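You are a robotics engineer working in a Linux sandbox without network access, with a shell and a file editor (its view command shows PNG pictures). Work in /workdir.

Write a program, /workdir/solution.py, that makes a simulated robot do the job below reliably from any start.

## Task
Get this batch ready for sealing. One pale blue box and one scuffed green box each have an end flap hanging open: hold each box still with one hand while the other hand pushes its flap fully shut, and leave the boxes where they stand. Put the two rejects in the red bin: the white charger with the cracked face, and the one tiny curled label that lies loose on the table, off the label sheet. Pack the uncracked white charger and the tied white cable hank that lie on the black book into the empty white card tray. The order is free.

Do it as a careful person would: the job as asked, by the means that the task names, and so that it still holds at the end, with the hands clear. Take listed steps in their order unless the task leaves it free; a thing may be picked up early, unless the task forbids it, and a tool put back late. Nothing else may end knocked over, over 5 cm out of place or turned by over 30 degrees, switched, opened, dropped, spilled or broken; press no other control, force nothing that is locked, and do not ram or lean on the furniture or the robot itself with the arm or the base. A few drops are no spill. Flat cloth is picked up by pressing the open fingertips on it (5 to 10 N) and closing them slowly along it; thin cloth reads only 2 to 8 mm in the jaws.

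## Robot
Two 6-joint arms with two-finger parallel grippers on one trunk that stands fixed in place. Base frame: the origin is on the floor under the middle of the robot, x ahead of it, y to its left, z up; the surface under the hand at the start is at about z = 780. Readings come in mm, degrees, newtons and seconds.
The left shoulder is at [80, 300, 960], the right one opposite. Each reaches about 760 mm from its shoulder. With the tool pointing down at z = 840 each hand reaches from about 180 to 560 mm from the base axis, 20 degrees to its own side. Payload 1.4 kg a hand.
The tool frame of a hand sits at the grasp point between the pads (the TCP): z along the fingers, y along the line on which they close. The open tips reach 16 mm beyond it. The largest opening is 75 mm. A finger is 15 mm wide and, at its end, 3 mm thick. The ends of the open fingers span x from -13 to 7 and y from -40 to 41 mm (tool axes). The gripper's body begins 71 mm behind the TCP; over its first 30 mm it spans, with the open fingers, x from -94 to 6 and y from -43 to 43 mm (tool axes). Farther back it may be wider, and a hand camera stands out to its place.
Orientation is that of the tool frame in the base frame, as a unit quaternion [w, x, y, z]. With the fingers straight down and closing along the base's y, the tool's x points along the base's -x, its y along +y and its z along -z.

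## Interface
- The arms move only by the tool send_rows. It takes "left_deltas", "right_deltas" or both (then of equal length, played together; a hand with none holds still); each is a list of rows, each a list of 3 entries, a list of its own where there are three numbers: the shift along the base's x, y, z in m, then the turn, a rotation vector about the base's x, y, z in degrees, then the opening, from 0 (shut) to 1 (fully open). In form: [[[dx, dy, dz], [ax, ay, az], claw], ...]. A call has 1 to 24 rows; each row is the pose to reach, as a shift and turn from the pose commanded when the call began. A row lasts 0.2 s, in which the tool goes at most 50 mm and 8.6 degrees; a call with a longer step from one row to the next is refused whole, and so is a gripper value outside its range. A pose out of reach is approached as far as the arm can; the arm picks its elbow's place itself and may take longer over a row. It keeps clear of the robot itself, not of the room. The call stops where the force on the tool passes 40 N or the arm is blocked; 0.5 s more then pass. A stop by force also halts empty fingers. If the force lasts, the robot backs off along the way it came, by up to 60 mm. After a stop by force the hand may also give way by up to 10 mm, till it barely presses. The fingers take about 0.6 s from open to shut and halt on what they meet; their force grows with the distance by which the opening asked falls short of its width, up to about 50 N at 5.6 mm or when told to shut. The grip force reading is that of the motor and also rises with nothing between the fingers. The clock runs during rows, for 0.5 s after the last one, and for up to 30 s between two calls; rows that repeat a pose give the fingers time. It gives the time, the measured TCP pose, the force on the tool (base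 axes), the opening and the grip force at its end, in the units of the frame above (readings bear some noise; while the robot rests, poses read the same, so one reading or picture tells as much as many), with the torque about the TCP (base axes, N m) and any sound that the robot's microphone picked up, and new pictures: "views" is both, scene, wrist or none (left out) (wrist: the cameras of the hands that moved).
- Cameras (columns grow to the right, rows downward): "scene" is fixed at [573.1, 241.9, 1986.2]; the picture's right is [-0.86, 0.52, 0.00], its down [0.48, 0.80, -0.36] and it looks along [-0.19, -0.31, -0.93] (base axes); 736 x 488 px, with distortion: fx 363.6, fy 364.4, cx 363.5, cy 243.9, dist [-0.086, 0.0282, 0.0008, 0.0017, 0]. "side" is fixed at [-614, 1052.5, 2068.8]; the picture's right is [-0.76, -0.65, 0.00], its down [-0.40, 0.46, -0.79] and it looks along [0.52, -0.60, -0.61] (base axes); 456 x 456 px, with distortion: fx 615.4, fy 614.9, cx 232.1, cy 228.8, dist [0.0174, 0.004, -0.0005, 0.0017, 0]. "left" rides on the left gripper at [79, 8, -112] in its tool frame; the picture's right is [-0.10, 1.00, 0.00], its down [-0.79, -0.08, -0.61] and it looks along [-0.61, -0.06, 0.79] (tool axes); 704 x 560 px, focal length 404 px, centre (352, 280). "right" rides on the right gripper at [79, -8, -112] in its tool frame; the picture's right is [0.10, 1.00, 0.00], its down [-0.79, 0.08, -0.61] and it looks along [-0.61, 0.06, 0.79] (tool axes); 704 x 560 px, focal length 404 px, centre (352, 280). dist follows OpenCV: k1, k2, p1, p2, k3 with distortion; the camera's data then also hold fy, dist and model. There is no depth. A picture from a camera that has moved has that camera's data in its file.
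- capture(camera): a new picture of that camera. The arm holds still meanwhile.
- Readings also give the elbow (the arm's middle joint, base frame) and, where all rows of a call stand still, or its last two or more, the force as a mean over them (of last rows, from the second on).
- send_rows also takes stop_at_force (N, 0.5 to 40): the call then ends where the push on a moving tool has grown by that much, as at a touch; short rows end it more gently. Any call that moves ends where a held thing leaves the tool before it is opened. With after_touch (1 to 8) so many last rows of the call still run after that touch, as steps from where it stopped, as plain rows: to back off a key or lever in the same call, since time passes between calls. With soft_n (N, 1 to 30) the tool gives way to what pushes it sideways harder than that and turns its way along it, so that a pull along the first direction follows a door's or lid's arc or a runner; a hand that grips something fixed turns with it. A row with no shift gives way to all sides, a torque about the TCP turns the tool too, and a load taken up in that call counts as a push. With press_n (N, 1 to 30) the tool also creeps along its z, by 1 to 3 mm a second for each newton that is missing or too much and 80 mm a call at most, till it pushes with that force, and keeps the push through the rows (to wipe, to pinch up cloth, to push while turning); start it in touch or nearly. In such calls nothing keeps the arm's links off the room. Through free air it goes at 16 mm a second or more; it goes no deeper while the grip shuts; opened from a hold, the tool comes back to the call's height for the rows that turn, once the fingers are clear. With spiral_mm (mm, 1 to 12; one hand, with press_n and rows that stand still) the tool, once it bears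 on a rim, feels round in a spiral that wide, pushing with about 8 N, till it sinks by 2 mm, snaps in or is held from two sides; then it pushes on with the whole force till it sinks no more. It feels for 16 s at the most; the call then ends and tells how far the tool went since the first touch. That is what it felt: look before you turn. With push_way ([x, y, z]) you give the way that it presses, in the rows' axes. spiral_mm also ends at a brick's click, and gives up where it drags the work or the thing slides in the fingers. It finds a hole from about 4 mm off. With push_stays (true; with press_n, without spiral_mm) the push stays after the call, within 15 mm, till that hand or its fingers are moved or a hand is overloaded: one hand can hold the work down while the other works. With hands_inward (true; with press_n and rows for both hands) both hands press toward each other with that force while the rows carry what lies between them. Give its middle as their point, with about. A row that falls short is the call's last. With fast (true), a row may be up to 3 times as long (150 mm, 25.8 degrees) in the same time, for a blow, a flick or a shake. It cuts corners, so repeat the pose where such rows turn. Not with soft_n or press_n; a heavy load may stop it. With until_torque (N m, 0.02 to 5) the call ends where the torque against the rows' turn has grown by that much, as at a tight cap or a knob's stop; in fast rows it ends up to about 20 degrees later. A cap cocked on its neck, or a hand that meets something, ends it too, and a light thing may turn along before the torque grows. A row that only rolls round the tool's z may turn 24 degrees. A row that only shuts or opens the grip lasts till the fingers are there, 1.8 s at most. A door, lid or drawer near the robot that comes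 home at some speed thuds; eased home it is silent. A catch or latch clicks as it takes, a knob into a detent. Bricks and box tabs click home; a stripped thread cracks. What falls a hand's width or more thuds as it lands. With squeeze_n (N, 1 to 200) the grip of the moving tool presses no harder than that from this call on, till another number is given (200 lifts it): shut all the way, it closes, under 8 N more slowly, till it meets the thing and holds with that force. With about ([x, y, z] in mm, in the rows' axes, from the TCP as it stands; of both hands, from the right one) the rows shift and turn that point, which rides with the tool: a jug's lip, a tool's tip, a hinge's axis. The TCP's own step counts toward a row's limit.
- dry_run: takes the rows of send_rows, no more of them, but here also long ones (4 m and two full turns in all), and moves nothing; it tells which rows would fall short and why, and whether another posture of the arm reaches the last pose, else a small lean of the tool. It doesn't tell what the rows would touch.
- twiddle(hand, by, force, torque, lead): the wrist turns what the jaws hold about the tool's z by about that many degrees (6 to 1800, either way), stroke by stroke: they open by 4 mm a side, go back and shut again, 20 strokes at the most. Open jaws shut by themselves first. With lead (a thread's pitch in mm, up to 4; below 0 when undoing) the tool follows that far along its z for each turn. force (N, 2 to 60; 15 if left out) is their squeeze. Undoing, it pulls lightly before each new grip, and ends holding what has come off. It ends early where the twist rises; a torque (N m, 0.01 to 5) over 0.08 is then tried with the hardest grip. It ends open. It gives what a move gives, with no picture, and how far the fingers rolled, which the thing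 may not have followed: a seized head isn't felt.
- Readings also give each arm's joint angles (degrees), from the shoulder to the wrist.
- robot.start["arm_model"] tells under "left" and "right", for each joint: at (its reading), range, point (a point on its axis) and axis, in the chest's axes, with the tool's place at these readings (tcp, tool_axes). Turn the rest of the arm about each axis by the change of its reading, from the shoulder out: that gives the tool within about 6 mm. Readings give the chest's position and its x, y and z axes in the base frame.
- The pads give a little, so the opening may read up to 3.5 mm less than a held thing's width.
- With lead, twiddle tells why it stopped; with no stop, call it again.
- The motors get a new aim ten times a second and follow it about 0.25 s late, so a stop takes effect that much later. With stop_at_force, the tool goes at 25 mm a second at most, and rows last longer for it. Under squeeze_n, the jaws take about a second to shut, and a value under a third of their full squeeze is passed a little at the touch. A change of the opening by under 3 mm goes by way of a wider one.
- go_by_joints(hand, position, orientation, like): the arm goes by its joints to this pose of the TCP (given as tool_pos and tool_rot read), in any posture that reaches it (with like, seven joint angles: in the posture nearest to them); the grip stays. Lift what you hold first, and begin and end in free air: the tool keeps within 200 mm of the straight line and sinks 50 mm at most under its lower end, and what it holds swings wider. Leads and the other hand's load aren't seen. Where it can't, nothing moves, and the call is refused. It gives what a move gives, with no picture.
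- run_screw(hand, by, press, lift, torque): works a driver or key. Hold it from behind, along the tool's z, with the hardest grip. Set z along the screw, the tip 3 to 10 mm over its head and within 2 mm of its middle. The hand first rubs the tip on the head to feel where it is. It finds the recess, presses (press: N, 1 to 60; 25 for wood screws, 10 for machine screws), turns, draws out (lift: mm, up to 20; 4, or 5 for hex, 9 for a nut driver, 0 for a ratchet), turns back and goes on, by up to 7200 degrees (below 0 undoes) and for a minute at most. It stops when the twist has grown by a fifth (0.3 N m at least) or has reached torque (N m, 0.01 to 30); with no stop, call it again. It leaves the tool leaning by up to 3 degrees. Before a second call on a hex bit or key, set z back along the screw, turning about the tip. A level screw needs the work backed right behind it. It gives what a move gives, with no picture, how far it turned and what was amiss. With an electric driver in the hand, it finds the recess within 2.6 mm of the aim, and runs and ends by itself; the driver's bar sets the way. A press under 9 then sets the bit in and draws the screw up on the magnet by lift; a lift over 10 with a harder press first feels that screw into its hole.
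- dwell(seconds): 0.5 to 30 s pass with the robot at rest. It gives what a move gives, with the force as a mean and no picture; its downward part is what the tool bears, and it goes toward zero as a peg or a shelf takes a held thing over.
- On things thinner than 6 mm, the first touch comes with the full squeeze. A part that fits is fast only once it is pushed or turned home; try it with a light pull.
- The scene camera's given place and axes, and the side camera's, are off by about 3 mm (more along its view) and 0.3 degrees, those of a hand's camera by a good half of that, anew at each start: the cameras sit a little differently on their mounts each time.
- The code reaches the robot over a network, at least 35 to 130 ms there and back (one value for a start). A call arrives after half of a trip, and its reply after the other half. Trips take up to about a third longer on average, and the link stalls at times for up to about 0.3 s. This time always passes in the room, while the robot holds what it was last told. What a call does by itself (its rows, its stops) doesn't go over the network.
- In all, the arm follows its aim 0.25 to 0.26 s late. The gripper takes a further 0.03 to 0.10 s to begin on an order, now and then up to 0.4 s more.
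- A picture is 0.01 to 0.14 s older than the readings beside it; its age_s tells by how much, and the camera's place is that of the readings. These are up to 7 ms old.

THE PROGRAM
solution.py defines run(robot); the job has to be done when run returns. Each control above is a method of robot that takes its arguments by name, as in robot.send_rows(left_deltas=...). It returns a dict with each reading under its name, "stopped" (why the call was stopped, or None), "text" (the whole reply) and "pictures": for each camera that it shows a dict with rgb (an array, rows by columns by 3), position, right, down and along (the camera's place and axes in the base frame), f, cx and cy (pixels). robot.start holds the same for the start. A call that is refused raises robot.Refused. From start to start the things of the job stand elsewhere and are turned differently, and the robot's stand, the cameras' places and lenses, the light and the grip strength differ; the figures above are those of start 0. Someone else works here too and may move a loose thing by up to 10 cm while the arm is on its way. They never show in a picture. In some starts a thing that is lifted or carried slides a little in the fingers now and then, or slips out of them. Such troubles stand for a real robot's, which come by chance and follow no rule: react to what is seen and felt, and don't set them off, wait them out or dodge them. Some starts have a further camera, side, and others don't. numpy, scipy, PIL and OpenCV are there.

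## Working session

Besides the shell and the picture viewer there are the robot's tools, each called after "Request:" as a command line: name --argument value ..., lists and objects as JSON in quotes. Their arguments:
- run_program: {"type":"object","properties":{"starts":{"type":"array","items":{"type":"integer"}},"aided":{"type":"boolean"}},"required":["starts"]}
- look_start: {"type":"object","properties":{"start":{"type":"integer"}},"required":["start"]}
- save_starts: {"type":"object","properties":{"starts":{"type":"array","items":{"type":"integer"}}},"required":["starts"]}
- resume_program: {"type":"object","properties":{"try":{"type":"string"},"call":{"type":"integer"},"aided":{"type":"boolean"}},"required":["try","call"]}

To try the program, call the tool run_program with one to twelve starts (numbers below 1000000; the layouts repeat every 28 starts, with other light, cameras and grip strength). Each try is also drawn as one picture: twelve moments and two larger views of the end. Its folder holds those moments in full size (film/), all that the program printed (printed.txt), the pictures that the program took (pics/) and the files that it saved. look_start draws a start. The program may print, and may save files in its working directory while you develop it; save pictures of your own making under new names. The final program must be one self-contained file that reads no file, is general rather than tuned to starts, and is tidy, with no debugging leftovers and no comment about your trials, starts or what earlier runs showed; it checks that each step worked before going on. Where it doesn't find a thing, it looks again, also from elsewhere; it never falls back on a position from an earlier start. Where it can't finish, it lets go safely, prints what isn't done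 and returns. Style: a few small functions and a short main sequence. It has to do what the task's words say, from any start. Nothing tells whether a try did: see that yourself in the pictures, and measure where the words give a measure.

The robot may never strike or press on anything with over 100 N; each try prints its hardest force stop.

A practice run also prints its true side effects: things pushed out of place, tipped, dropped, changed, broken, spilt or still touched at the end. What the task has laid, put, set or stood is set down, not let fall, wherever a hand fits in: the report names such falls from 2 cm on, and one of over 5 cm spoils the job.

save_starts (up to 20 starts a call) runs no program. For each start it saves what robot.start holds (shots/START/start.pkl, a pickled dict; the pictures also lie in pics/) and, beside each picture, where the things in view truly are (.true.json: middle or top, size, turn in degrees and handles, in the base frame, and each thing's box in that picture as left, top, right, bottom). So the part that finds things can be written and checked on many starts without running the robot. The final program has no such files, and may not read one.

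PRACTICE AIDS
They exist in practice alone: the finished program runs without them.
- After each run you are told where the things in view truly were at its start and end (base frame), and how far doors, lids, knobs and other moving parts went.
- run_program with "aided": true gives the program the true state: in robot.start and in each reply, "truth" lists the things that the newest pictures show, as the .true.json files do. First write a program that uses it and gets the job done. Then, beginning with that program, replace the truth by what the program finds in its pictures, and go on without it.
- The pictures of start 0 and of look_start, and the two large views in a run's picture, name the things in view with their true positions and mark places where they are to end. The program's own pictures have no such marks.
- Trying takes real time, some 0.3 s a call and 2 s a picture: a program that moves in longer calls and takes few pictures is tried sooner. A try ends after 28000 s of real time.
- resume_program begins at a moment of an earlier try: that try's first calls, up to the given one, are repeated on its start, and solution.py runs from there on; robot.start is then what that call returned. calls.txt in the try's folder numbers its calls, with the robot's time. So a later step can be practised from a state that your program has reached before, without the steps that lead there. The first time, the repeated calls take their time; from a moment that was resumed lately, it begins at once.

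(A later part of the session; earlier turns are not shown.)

Request:
run_program --starts '[0]' --aided true

```text
start 0: the program ran to its end; ended at 26 s after 17 calls; force stops 0; side effects: none; picture: runs/003_start0/film.png
truly, at the start (base frame, mm): unsealed speaker box middle [470.0, -110.0, 811.0], turned -90.0 degrees; flap of the unsealed speaker box middle [379.0, -110.0, 801.0], turned to 51.4 degrees (shut 0.0, open 70.0); scuffed charger box middle [320.0, 60.0, 799.0], turned 0.0 degrees; flap of the scuffed charger box middle [320.0, -28.0, 802.0], turned to 47.6 degrees (shut 0.0, open 70.0); cracked wall charger middle [515.0, -309.0, 793.0], turned 35.0 degrees; curled stray label middle [380.0, -250.0, 780.0], turned -90.0 degrees; wall charger middle [469.0, 406.0, 806.0], turned 160.0 degrees; card tray inside top [490.0, 137.0, 782.0], turned -175.0 degrees; tied cable hank middle [422.0, 338.0, 801.0], turned -87.0 degrees; curled stray label end middle [374.0, -250.0, 784.0], turned to -64.0 degrees (shut 0.0, open 90.0); tally book middle [450.0, 370.0, 786.0], turned 0.0 degrees; rear flap of the scuffed charger box middle [320.0, 134.0, 796.0], turned to 0.0 degrees (shut 0.0, open 70.0); flap of the sealed speaker box marked f middle [608.0, -331.0, 874.0], turned to -0.0 degrees (shut 0.0, open 70.0); reject bin middle [381.0, -509.0, 842.0], turned 39.0 degrees; card tray middle [490.0, 137.0, 793.0], turned -175.0 degrees; pocket speaker middle [476.0, -110.0, 805.0], turned -90.0 degrees
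truly, at the end (base frame, mm): unsealed speaker box middle [470.0, -110.0, 811.0], turned -90.0 degrees; flap of the unsealed speaker box middle [379.0, -110.0, 801.0], turned to 51.4 degrees (shut 0.0, open 70.0); scuffed charger box middle [320.0, 60.0, 799.0], turned 0.0 degrees; flap of the scuffed charger box middle [320.0, -28.0, 802.0], turned to 47.6 degrees (shut 0.0, open 70.0); cracked wall charger middle [515.0, -309.0, 793.0], turned 35.0 degrees; reject bin top [381.0, -509.0, 784.0], turned 39.0 degrees; wall charger middle [469.0, 406.0, 806.0], turned 160.0 degrees; card tray inside top [490.0, 137.0, 782.0], turned -175.0 degrees; tied cable hank middle [422.0, 338.0, 801.0], turned -87.0 degrees; card tray middle [490.0, 137.0, 793.0], turned -175.0 degrees; rear flap of the scuffed charger box middle [320.0, 134.0, 796.0], turned to 0.0 degrees (shut 0.0, open 70.0); reject bin middle [381.0, -509.0, 842.0], turned 39.0 degrees; card tray middle [320.0, 60.0, 796.0], turned 0.0 degrees; end of the label in the first column of the first  middle [642.0, 92.0, 781.0], turned to -0.0 degrees (shut 0.0, open 90.0); label sheet middle [606.0, 25.0, 780.0], turned -83.0 degrees; end of the label in the second column of the first middle [644.0, 78.0, 781.0], turned to -0.0 degrees (shut 0.0, open 90.0)
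truly, parts that move: flap of the unsealed speaker box turns from 0 (shut) to 70 (open) degrees: 51.4 at the start, 51.4 to 51.4 on the way, 51.4 at the end; flap of the scuffed charger box turns from 0 (shut) to 70 (open) degrees: 47.6 at the start, 47.6 to 47.6 on the way, 47.6 at the end; curled stray label end turns from 0 (shut) to 90 (open) degrees: -64 at the start, -64 to -64 on the way, -64 at the end; rear flap of the scuffed charger box turns from 0 (shut) to 70 (open) degrees: 0 at the start, 0 to 0 on the way, 0 at the end; flap of the sealed speaker box marked f turns from 0 (shut) to 70 (open) degrees: -0 at the start, -0 to -0 on the way, -0 at the end; flap of the sealed charger box marked c turns from 0 (shut) to 70 (open) degrees: 0 at the start, 0 to 0 on the way, 0 at the end; flap of the sealed charger box marked b turns from 0 (shut) to 70 (open) degrees: 0 at the start, 0 to 0 on the way, 0 at the end; second strip of backing paper turns from 0 (shut) to 100 (open) degrees: -4 at the start, -4 to -4 on the way, -4 at the end
lap of the unsealed speaker box', 'centre': [379.0, -110.0, 801.0], 'handles': [[358.0, -110.0, 816.0]], 'moves': 'turns', 'axis': [0.0, -1.0, 0.0], 'pivot': [404.0, -110.0, 780.0], 'now': 51.4, 'shut_open': [0.0, 70.0]}, {'name': 'scuffed charger box', 'centre': [320.0, 60.0, 799.0], 'size': [117.0, 151.0, 37.0], 'yaw': 0.0, 'tilt': 0, 'foot_top_z': [780.0, 817.0]}, {'name': 'flap of the scuffed charger box', 'centre': [320.0, -28.0, 802.0], 'handles': [[320.0, -39.0, 794.0]], 'moves': 'turns', 'axis': [-1.0, 0.0, 0.0], 'pivot': [320.0, -15.0, 815.0], 'now': 47.6, 'shut_open': [0.0, 70.0]}, {'name': 'cracked wall charger', 'centre': [515.0, -309.0, 793.0], 'size': [46.0, 70.0, 26.0], 'yaw': 35.0, 'tilt': 0, 'foot_top_z': [780.0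, 806.0]}, {'name': 'reject bin', 'top': [381.0, -509.0, 784.0], 'size': [136.0, 221.0], 'yaw': 39.0}, {'name': 'wall charger', 'centre': [469.0, 406.0, 806.0], 'size': [46.0, 70.0, 26.0], 'yaw': 160.0, 'tilt': 0, 'foot_top_z': [793.0, 819.0]}, {'name': 'card tray inside', 'top': [490.0, 137.0, 782.0], 'size': [104.0, 118.0], 'yaw': -175.0}, {'name': 'tied cable hank', 'centre': [422.0, 338.0, 801.0], 'size': [26.0, 88.0, 16.0], 'yaw': -87.0, 'tilt': 0, 'foot_top_z': [793.0, 809.0]}, {'name': 'card tray', 'centre': [490.0, 137.0, 793.0], 'size': [109.0, 122.0, 27.0], 'yaw': -175.0, 'tilt': 0, 'foot_top_z': [780.0, 807.0]}, {'name': 'rear flap of the scuffed charger box', 'centre': [320.0, 134.0, 796.0], 'handles': [[320.0, 136.0, 783.0]], 'moves': 'turns', 'axis': [1.0, 0.0, 0.0], 'pivot': [320.0, 135.0, 815.0], 'now': 0.0, 'shut_open': [0.0, 70.0]}, {'name': 'reject bin', 'centre': [381.0, -509.0, 842.0], 'size': [150.0, 235.0, 125.0], 'yaw': 39.0, 'tilt': 0, 'foot_top_z': [780.0, 905.0], 'handles': [[452.0, -598.0, 845.0]]}, {'name': 'card tray', 'centre': [320.0, 60.0, 796.0], 'size': [109.0, 122.0, 27.0], 'yaw': 0.0, 'tilt': 0, 'foot_top_z': [782.0, 809.0]}, {'name': 'end of the label in the first column of the first ', 'centre': [642.0, 92.0, 781.0], 'moves': 'turns', 'axis': [0.13, -0.99, 0.0], 'pivot': [646.0, 92.0, 780.0], 'now': -0.0, 'shut_open': [0.0, 90.0]}, {'name': 'label sheet', 'centre': [606.0, 25.0, 780.0], 'size': [140.0, 33.0, 0.0], 'yaw': -83.0, 'tilt': 0, 'foot_top_z': [780.0, 780.0]}, {'name': 'end of the label in the second column of the first', 'centre': [644.0, 78.0, 781.0], 'moves': 'turns', 'axis': [0.13, -0.99, 0.0], 'pivot': [648.0, 79.0, 780.0], 'now': -0.0, 'shut_open': [0.0, 90.0]}], 'pictures': {}}
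```

```bash
cd /workdir/runs/003_start0; ls . pics film; cut -c1-330 printed.txt | head -90; cat calls.txt | cut -c1-200
```

```text
.:
calls.txt
film
film.png
log.pkl
pics
printed.txt
solution.py

film:
00_0s.png
01_6s.png
02_6s.png
03_12s.png
04_12s.png
05_14s.png
06_14s.png
07_19s.png
08_19s.png
09_26s.png
10_26s.png
11_26s.png

pics:
000_left.json
000_left.png
000_right.json
000_right.png
000_scene.json
000_scene.png
000_side.json
000_side.png
001_right.json
001_right.png
004_right.json
004_right.png
005_right.json
005_right.png
007_right.json
007_right.png
008_right.json
008_right.png
009_right.json
009_right.png
011_right.json
011_right.png
011_scene.json
011_scene.png
012_side.json
012_side.png
014_right.json
014_right.png
016_left.json
016_left.png
017_left.json
017_left.png
018_left.json
018_left.png
018_scene.json
018_scene.png
019_side.json
019_side.png
['Refused', 'start']
<class 'list'> [{'name': 'unsealed speaker box', 'centre': [470.0, -110.0, 811.0], 'size': [83.0, 133.0, 61.0], 'yaw': -90.0, 'tilt': 0, 'foot_top_z': [780.0, 841.0]}, {'name': 'flap of the unsealed speaker box', 'centre': [379.0, -110.0, 801.0], 'handles': [[358.0, -110.0, 816.0]], 'moves': 'turns', 'axis': [0.0, -1.0, 0.0], 'p
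right go [ 380 -250  950] -> [ 377.  -251.4  944.2] rot err [-0.1  0.9  0. ] F [0.8, -0.8, -1.9] w 75.0 None 1.4
clock: 1.4
left_tool_pos: [396.6, 302.7, 886.4]
left_tool_rot: [-0.001, 0.0, 1.0, 0.003]
left_ft_force: [0.0, 0.2, 0.0]
left_torque: [0.04, 0.02, 0.0]
left_width: 75.0
left_grasp_force: 0.0
left_joint angles: [-0.3, 26.7, 0.0, 93.1, 60.3, 90.3, -0.2]
left_elbow: [198.0, 301.2, 1196.0]
right_tool_pos: [377.0, -251.4, 944.2]
right_tool_rot: [-0.008, 0.0, 1.0, -0.001]
right_ft_force: [0.8, -0.8, -1.9]
right_torque: [-0.01, 0.01, 0.06]
right_width: 75.0
right_grasp_force: 0.0
right_joint angles: [7.7, 21.5, 0.0, 87.2, 72.2, 90.0, 7.6]
right_elbow: [176.2, -283.9, 1206.2]
right joints allow a turn about the tool's z of: [110.0, -130.0]
chest position: [-0.0, -0.0, 960.1]
chest axes: [[1.0, 0.0, 0.0], [0.0, 1.0, 0.0], [0.0, 0.0, 1.0]]
dict_keys(['stopped', 'text', 'clock', 'left_tool_pos', 'left_tool_rot', 'left_ft_force', 'left_torque', 'left_width', 'left_grasp_force', 'left_joint angles', 'left_elbow', 'right_tool_pos', 'right_tool_rot', 'right_ft_force', 'right_torque', 'right_width', 'right_grasp_force', 'right_joint angles', 'right_elbow', "right joints
right go [ 380 -250  950] -> [ 380.8 -250.1  950.5] rot err [-0.1  0.   0.1] F [0.6, -0.6, -1.2] w 75.0 None 2.5
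right go [ 380 -250  950] -> [ 380.9 -249.9  950.5] rot err [-0.1  0.   0.1] F [0.8, -0.4, -1.2] w 75.0 None 3.5
right go [ 380 -250  850] -> [ 382.4 -249.1  856.8] rot err [ 0.3 -1.7  0. ] F [2.3, -0.2, 1.7] w 75.0 None 5.0
right go [ 380 -250  810] -> [ 380.  -250.2  811.4] rot err [ 0.  -0.1 -0.1] F [-1.0, 0.7, 1.2] w 22.7 None 6.2
right go [ 380 -250  900] -> [ 375.9 -250.9  891. ] rot err [-0.2  1.9  0. ] F [-1.1, -1.1, -1.5] w 0.0 None 7.6
right go [ 330 -110  900] -> [ 331.5 -108.1  905. ] rot err [ 0.7 -0.7  0. ] F [-2.5, -0.9, -1.0] w 75.0 None 9.2
right go [ 330 -110  900] -> [ 332.2 -111.9  898.1] rot err [-0.1  0.1 -0.6] F [2.8, 1.2, 0.6] w 75.0 None 12.5
right go [320 -60 880] -> [319.6 -61.6 885.2] rot err [ 0.6 -0.4  0.6] F [-3.8, -6.1, -1.4] w 75.0 None 13.7
taken
dict_keys(['stopped', 'text', 'taken', 'truth', 'pictures'])
right go [ 350 -200 1000] -> [ 349.8 -197.3  991.4] rot err [-0.5  0.8  0.7] F [0.3, 0.3, -1.7] w 75.0 None 17.1
right go [ 380 -420 1000] -> [ 377.5 -419.3 1004.4] rot err [-0.5 -0.9 -0.1] F [-3.6, 2.1, -2.2] w 75.0 None 19.3
left go [420 340 950] -> [417.6 337.7 950.4] rot err [ 0.3 -0.3  0.1] F [-5.7, -1.6, -2.0] w 75.0 None 20.6
left go [480 140 920] -> [479.7 152.2 927. ] rot err [-0.6 -1.1 -0.2] F [-1.1, 0.4, 0.2] w 75.0 None 22.4
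left go [480 140 920] -> [477.8 140.6 908.9] rot err [1.6 0.4 0.5] F [7.3, -3.0, 1.1] w 75.0 None 25.6
{'stopped': None, 'text': 'left hand would fall short: row 1 (row 1: joint 4 at its end (1 is at the shoulder); short by 335.0 mm and 0.0 degrees; no clear posture reaches the last pose from here)', 'left hand would fall short': 'row 1 (row 1: joint 4 at its end (1 is at the shoulder); short by 335.0 mm and 0.0 degrees; no clear
1 1.4 s send_rows
2 2.5 s send_rows
3 3.5 s send_rows
4 5.0 s send_rows
5 6.2 s send_rows
6 7.6 s send_rows
7 9.2 s send_rows
8 12.5 s send_rows
9 13.7 s send_rows
10 13.8 s capture
11 17.1 s send_rows
12 19.3 s send_rows
13 20.6 s send_rows
14 22.4 s send_rows
15 25.6 s send_rows
16 25.8 s capture
17 26.0 s dry_run
```

```bash
cd /workdir; cat > dev/mont.py <<'E'
import sys,cv2,numpy as np,os
def mont(files,out,cols=2,w=704,gamma=0.7):
    ims=[]
    for f in files:
        im=cv2.imread(f) if isinstance(f,str) else f
        h=int(w*560/704)
        sc=min(w/im.shape[1],h/im.shape[0])
        im=cv2.resize(im,None,fx=sc,fy=sc,interpolation=cv2.INTER_AREA if sc<1 else cv2.INTER_CUBIC)
        im=(255*(im/255.)**gamma).astype(np.uint8)
        c=np.zeros((h,w,3),np.uint8); c[:im.shape[0],:im.shape[1]]=im[:h,:w]
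        if isinstance(f,str): cv2.putText(c,os.path.basename(f)[:-4],(5,18),0,0.55,(0,255,255),1)
        ims.append(c)
    while len(ims)%cols: ims.append(np.zeros_like(ims[0]))
    cv2.imwrite(out,np.vstack([np.hstack(ims[i:i+cols]) for i in range(0,len(ims),cols)]))
if __name__=='__main__':
    cols=int(sys.argv[1]); w=int(sys.argv[2])
    mont(sys.argv[3:],'/workdir/m.png',cols,w)
E
cd runs/003_start0/pics; python3 ../../../dev/mont.py 2 704 001_right.png 004_right.png 005_right.png 007_right.png 008_right.png 011_right.png
```

```text
(no output)
```

View /workdir/m.png

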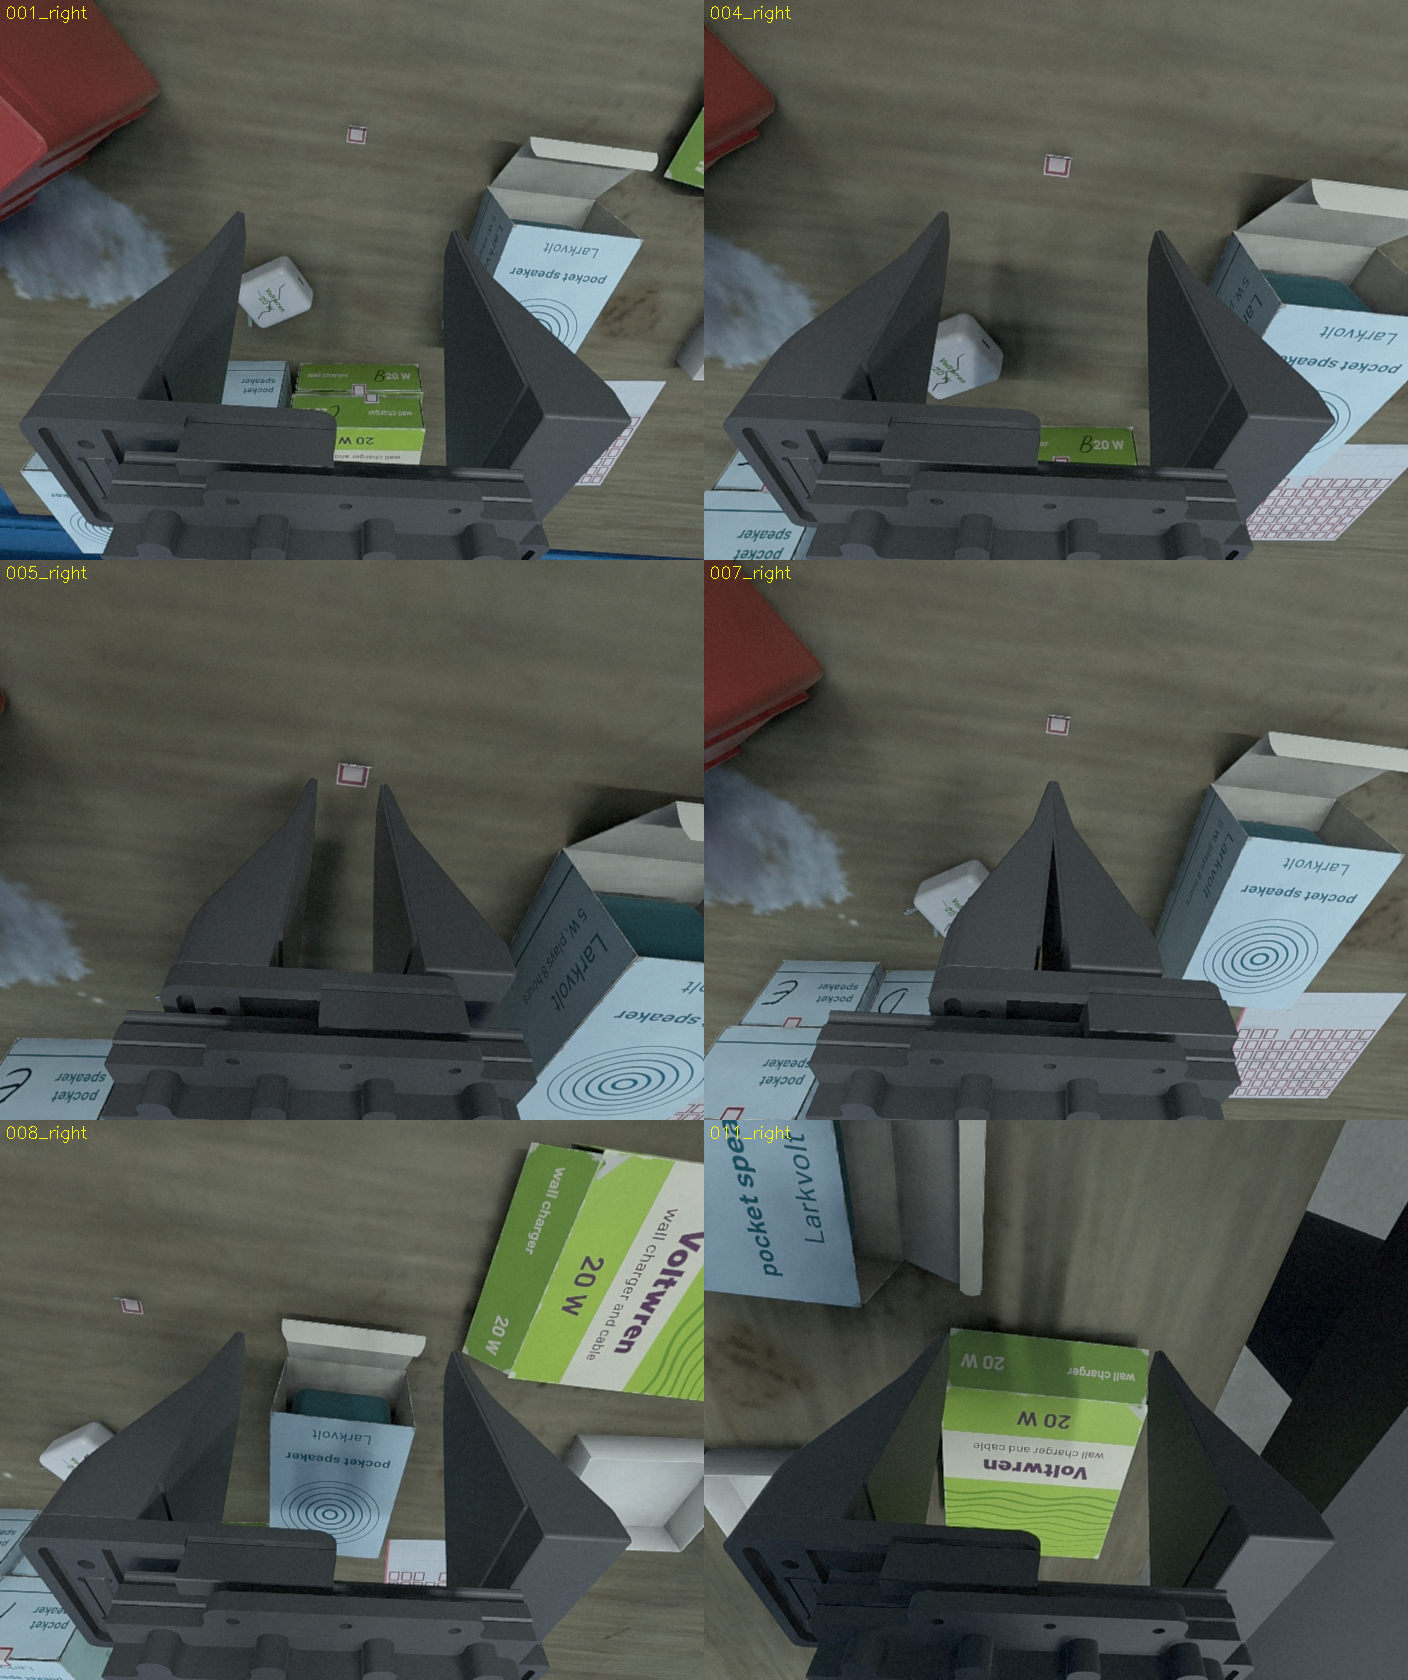

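```bash
cd /workdir/runs/003_start0; python3 -c "
import cv2
print(cv2.imread('film/06_14s.png').shape, cv2.imread('film.png').shape)
a=cv2.imread('pics/012_side.png')[130:360,60:350]; b=cv2.imread('pics/019_side.png')[130:360,60:350]
c=cv2.imread('pics/011_scene.png')[170:400,260:550]; d=cv2.imread('pics/018_scene.png')[170:400,260:550]
import sys; sys.path.insert(0,'/workdir/dev')
from mont import mont
mont([a,b,c,d,'pics/014_right.png','pics/016_left.png'],'/workdir/m.png',2,704)
"
```

```text
(400, 640, 3) (1000, 1280, 3)
```

View /workdir/m.png

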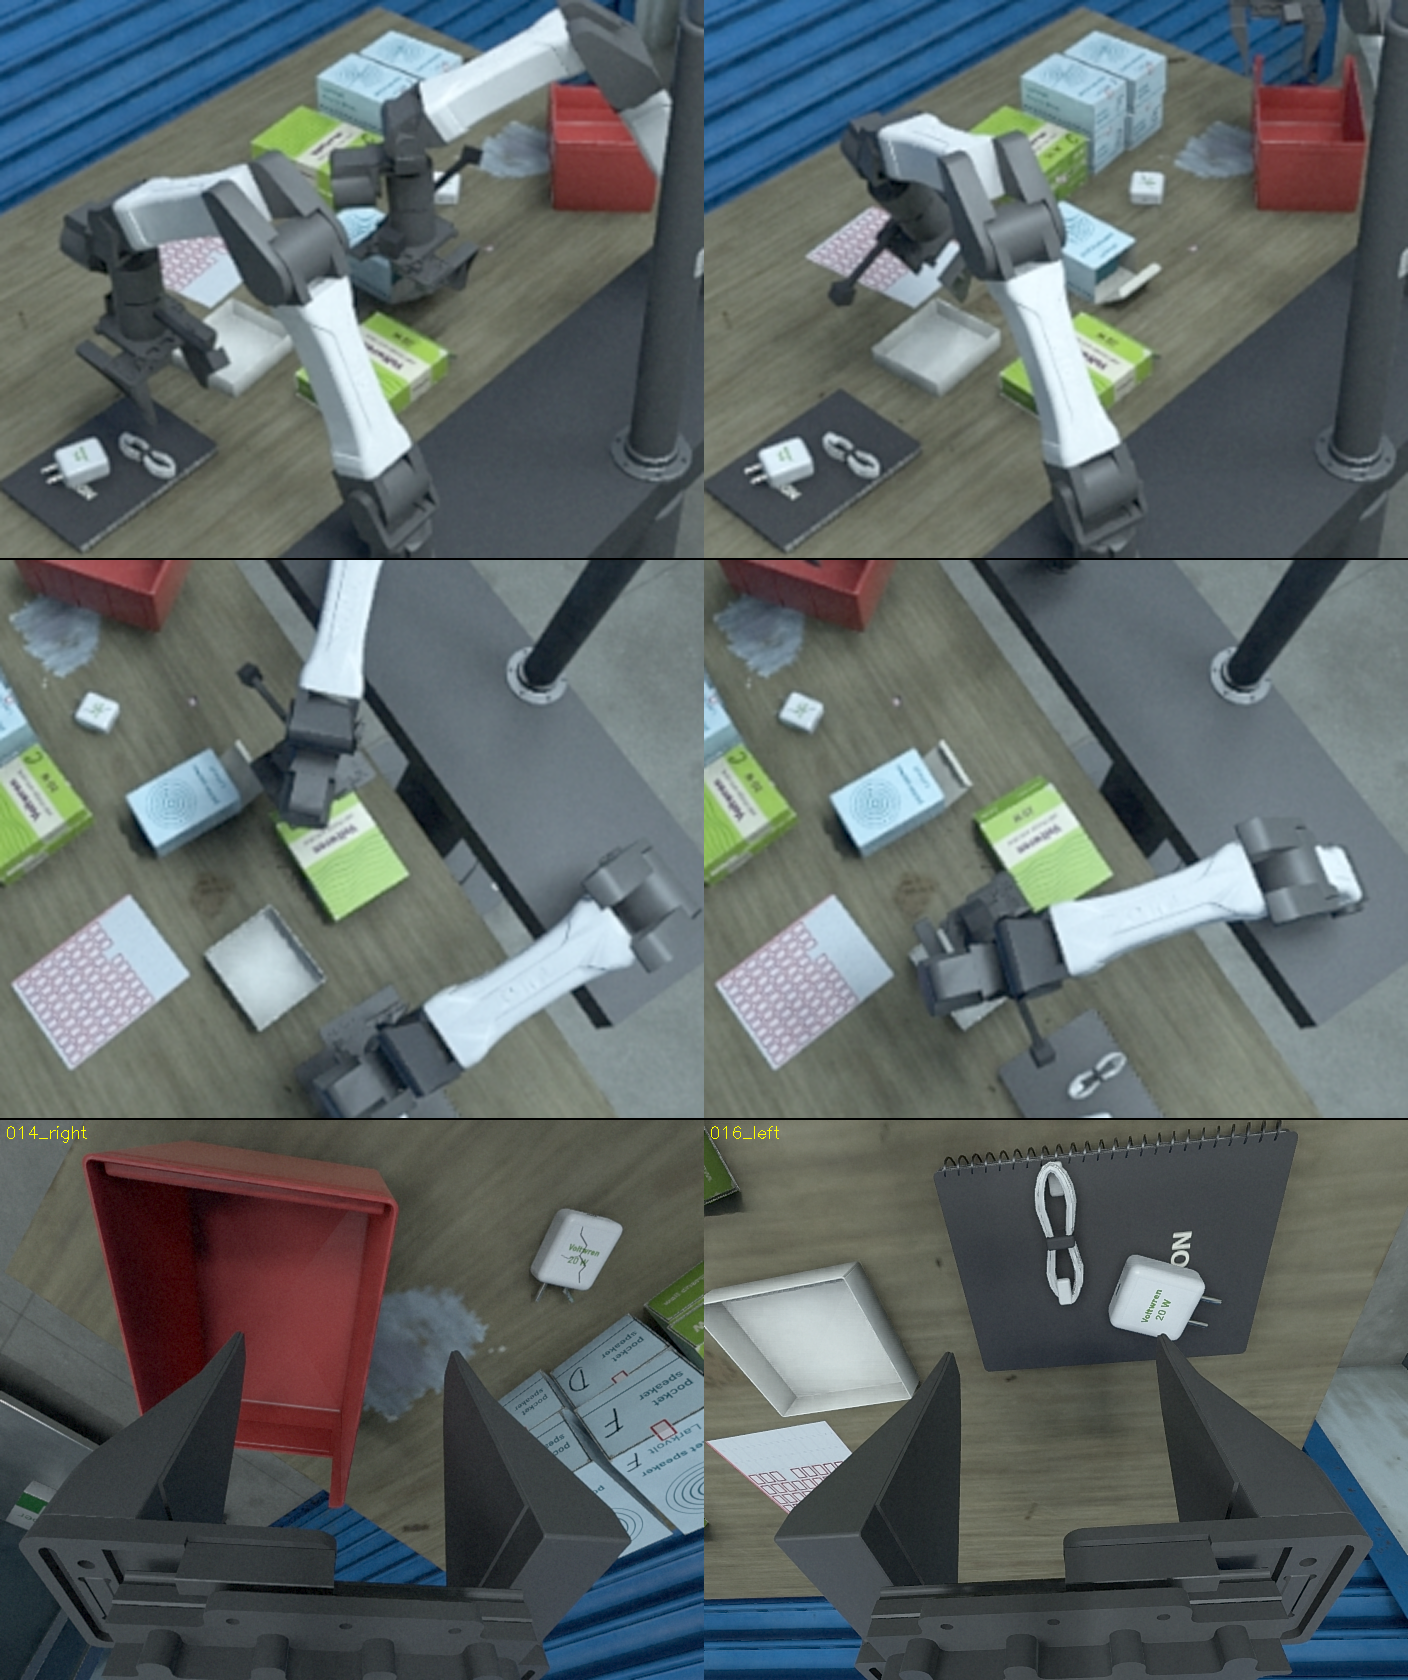

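View /workdir/runs/003_start0/film.png

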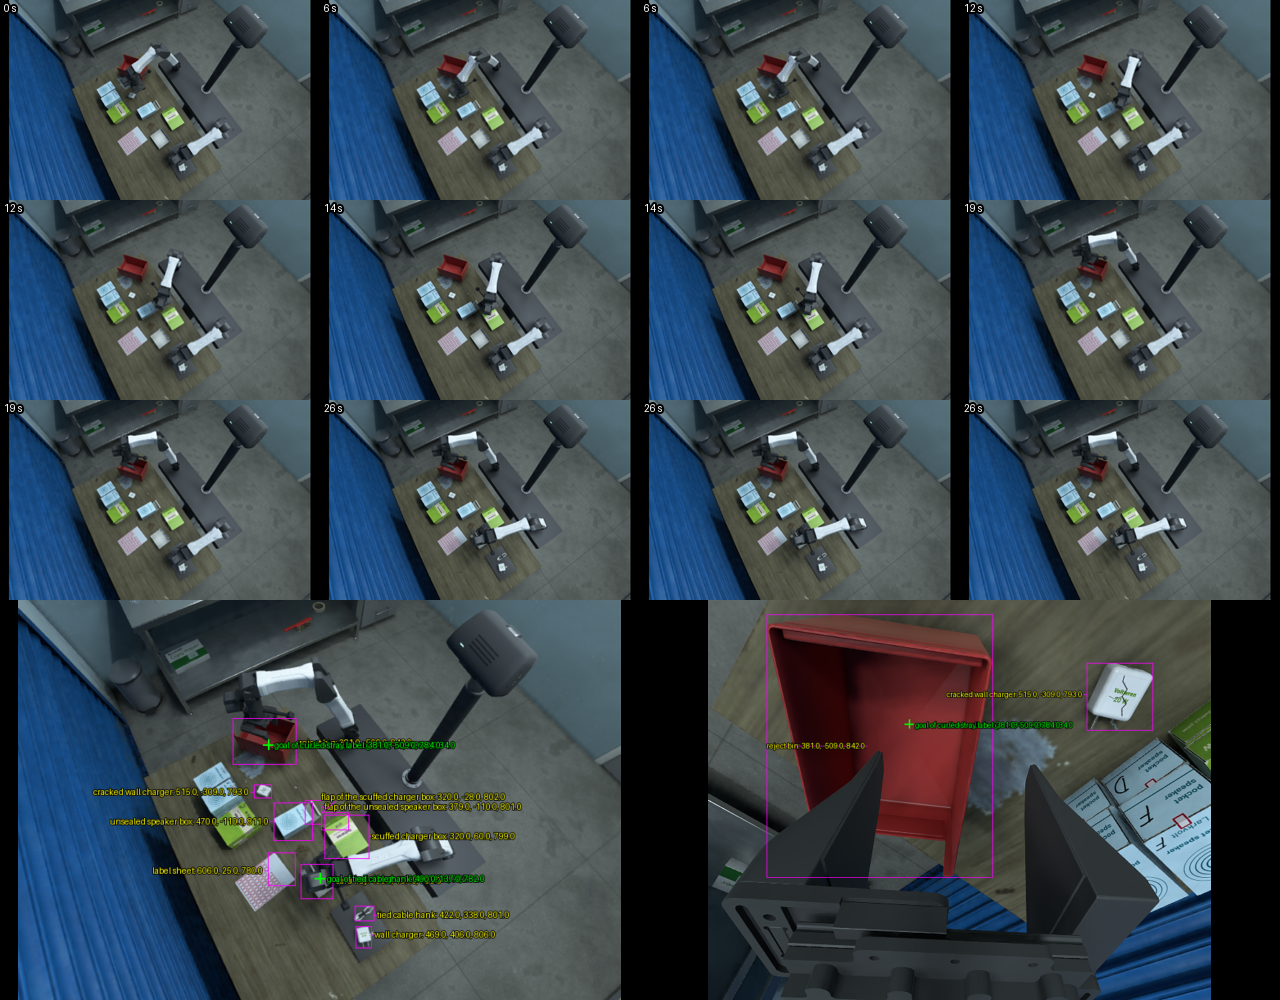

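```bash
cd /workdir; cat > dev/util.py <<'E'
import numpy as np, cv2, pickle, json, os, glob
from scipy.spatial.transform import Rotation as Rot
def load_start(s):
    d=pickle.load(open(f'/workdir/shots/{s}/start.pkl','rb'))
    T=[]
    for c in d['pictures']:
        T+=json.load(open(f'/workdir/shots/{s}/pics/000_{c}.true.json'))['things']
    return d,truth(T)
KEY={'unsealed speaker box':'blue','scuffed charger box':'green','cracked wall charger':'reject','wall charger':'charger','tied cable hank':'hank','tally book':'book','card tray inside':'tray','reject bin':'bin','curled stray label':'label'}
def truth(T):
    o={}
    for t in T:
        if t['name'] in KEY:
            c=t.get('centre',t.get('top')); o[KEY[t['name']]]=np.array([c[0],c[1],t['yaw']])
    return o
STARTS=[s for s in range(400) if os.path.exists(f'/workdir/shots/{s}/start.pkl')]
E
python3 - <<'E'
import sys; sys.path.insert(0,'/workdir/dev')
from util import *
from mont import mont
for s in STARTS[:27]:
    d,T=load_start(s)
    o=T['blue'][:2]-[470,-110]
    print(s,o,{k:(tuple(int(x) for x in T[k])) for k in ['tray']}, 'reachL %.0f'%np.hypot(*(T['tray'][:2]-[60,300])),'binR %.0f'%np.hypot(*(T['bin'][:2]-[60,-300])), 'az %.0f'%np.degrees(np.arctan2(*(T['bin'][:2]-[60,-300])[::-1])), 'binyaw',T['bin'][2], 'rel az %.0f'%((T['bin'][2]+90-np.degrees(np.arctan2(*(T['bin'][:2]-[60,-300])[::-1]))+90)%180-90))
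def proj(p,P):
    d=P-p['position']; z=d@p['along']
    return np.stack([p['cx']+p['f']*(d@p['right'])/z,p['cy']+p['f']*(d@p['down'])/z],-1),z
SZ={'blue':(83,133,61,780),'green':(117,151,37,780),'reject':(46,70,26,780),'charger':(46,70,26,793),'hank':(26,88,16,793),'book':(155,210,13,780),'tray':(109,122,27,780),'bin':(150,235,125,780),'label':(12,9,0,780)}
ims=[]
for s in [2,3,5,12,21,27]:
  d,T=load_start(s)
  for h in ['left','right']:
    p=d['pictures'][h]; im=p['rgb'][:,:,::-1].copy()
    for k,(a,b,c,z0) in SZ.items():
        if k not in T: continue
        R=Rot.from_euler('z',T[k][2],degrees=True).as_matrix()
        C=np.array([[x*a/2,y*b/2,z*c] for x in(-1,1) for y in(-1,1) for z in (0,1)])@R.T+[*T[k][:2],z0]
        uv,z=proj(p,C)
        for i in range(8):
            for j in (1,2,4):
                if not i&j and min(z[i],z[i+j])>20: cv2.line(im,tuple(uv[i].astype(int)),tuple(uv[i+j].astype(int)),(0,255,255),1)
    ims.append(im)
mont(ims,'/workdir/m.png',4,440)
E
```

```text
0 [0. 0.] {'tray': (490, 137, -175)} reachL 460 binR 383 az -33 binyaw 39.0 rel az -18
1 [100. -50.] {'tray': (570, 138, 3)} reachL 535 binR 581 az -33 binyaw 123.0 rel az 66
2 [ 0. 50.] {'tray': (460, 121, -8)} reachL 438 binR 407 az -16 binyaw -94.0 rel az 12
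3 [50.  0.] {'tray': (523, 125, -86)} reachL 495 binR 438 az -28 binyaw -114.0 rel az 4
4 [ 100. -100.] {'tray': (578, 36, -159)} reachL 581 binR 522 az -32 binyaw 144.0 rel az 86
5 [50.  0.] {'tray': (531, 113, 9)} reachL 507 binR 409 az -34 binyaw -96.0 rel az 28
6 [  50. -100.] {'tray': (540, -40, -112)} reachL 588 binR 557 az -39 binyaw 144.0 rel az -87
7 [ 50. -50.] {'tray': (577, 113, -94)} reachL 550 binR 479 az -35 binyaw 146.0 rel az -89
8 [100.  50.] {'tray': (574, 214, 127)} reachL 521 binR 488 az -24 binyaw -38.0 rel az 76
9 [100. -50.] {'tray': (588, 38, 156)} reachL 589 binR 388 az -22 binyaw -177.0 rel az -65
10 [100.  50.] {'tray': (572, 147, -77)} reachL 534 binR 482 az -14 binyaw -127.0 rel az -23
11 [  0. -50.] {'tray': (485, 93, 93)} reachL 473 binR 497 az -38 binyaw -4.0 rel az -56
12 [0. 0.] {'tray': (499, 146, 27)} reachL 465 binR 448 az -22 binyaw -1.0 rel az -69
13 [100. -50.] {'tray': (716, 165, 88)} reachL 670 binR 556 az -19 binyaw 5.0 rel az -66
14 [100.   0.] {'tray': (600, 33, -121)} reachL 602 binR 443 az -17 binyaw 161.0 rel az 88
15 [100. -50.] {'tray': (588, 52, 30)} reachL 583 binR 405 az -32 binyaw 37.0 rel az -21
16 [100.  50.] {'tray': (578, 148, 179)} reachL 540 binR 404 az -24 binyaw -66.0 rel az 48
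18 [   0. -100.] {'tray': (505, -2, 170)} reachL 538 binR 444 az -29 binyaw 91.0 rel az 30
19 [100. -50.] {'tray': (580, 50, -104)} reachL 577 binR 409 az -35 binyaw 175.0 rel az -60
20 [0. 0.] {'tray': (456, 36, -94)} reachL 476 binR 376 az -33 binyaw -21.0 rel az -78
21 [50. 50.] {'tray': (528, 227, 70)} reachL 474 binR 480 az -26 binyaw -99.0 rel az 17
22 [   0. -100.] {'tray': (493, 16, 126)} reachL 518 binR 461 az -35 binyaw 112.0 rel az 57
23 [  0. -50.] {'tray': (483, 27, -103)} reachL 503 binR 327 az -44 binyaw 0.0 rel az -46
24 [50.  0.] {'tray': (536, 56, -132)} reachL 535 binR 487 az -19 binyaw -166.0 rel az -57
25 [100. -50.] {'tray': (743, 132, 74)} reachL 703 binR 375 az -29 binyaw -92.0 rel az 27
26 [100.   0.] {'tray': (588, 92, -116)} reachL 567 binR 505 az -20 binyaw -15.0 rel az -85
27 [100.   0.] {'tray': (574, 115, -14)} reachL 546 binR 445 az -15 binyaw 88.0 rel az 13
```

View /workdir/m.png

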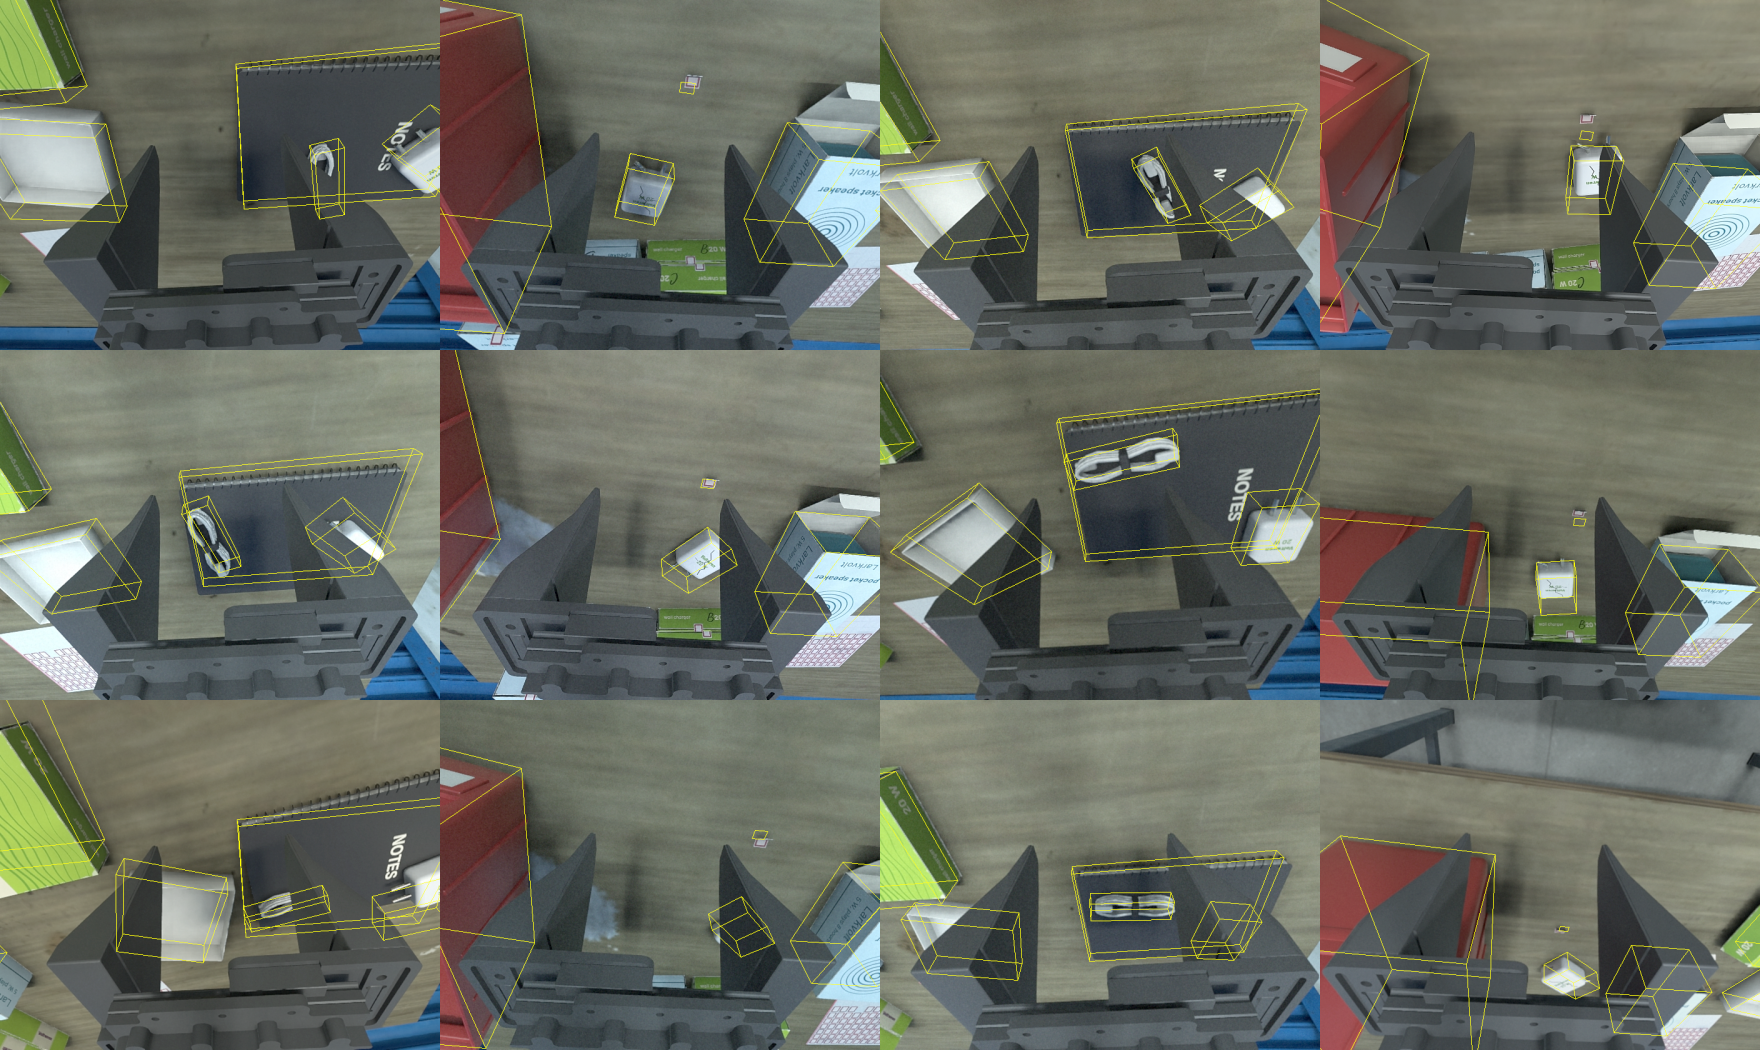

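```bash
cd /workdir; cat >> dev/util.py <<'E'
def proj(p,P):
    d=np.asarray(P,float)-p['position']; z=d@p['along']
    x=(d@p['right'])/z; y=(d@p['down'])/z
    if 'dist' in p:
        k1,k2,p1,p2,k3=p['dist']; r=x*x+y*y; g=1+r*(k1+r*(k2+r*k3))
        x,y=x*g+2*p1*x*y+p2*(r+2*x*x),y*g+p1*(r+2*y*y)+2*p2*x*y
    return np.stack([p['cx']+p['f']*x,p['cy']+p.get('fy',p['f'])*y],-1),z
def ortho(p,z,x0,x1,y0,y1,res):
    X,Y=np.meshgrid(np.arange(x1,x0,-res),np.arange(y1,y0,-res),indexing='ij')
    uv,_=proj(p,np.stack([X,Y,np.full_like(X,z,float)],-1))
    return cv2.remap(p['rgb'],uv[...,0].astype(np.float32)-.5,uv[...,1].astype(np.float32)-.5,cv2.INTER_CUBIC)
E
python3 - <<'E'
import sys; sys.path.insert(0,'/workdir/dev')
from util import *
ims=[]
for s in [0,6,10,13,21,22]:
    d,T=load_start(s)
    o=ortho(d['pictures']['scene'],795,200,900,-780,620,2.)
    f=cv2.GaussianBlur(o.astype(np.float32),(0,0),1)+4
    L=np.log(f); ref=np.median(L[100:250,150:550].reshape(-1,3),0)
    print(s,np.exp(ref))
    L-=ref
    v=np.stack([L[...,2]-(L[...,0]+L[...,1])/2,L.mean(-1)/2,L[...,0]-L[...,1]],-1)
    ims.append(np.hstack([o[...,::-1],np.clip(100+v*300,0,255).astype(np.uint8)]))
cv2.imwrite('m.png',np.vstack(ims[:5]))
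E
```

```text
0 [79.944565 87.387245 75.03102 ]
6 [88.024345 82.17175  63.91918 ]
10 [103.63245 100.53415  83.62248]
13 [92.66057 91.94864 77.3063 ]
21 [94.78696 94.47372 77.06457]
22 [81.588165 85.24927  73.85742 ]
```

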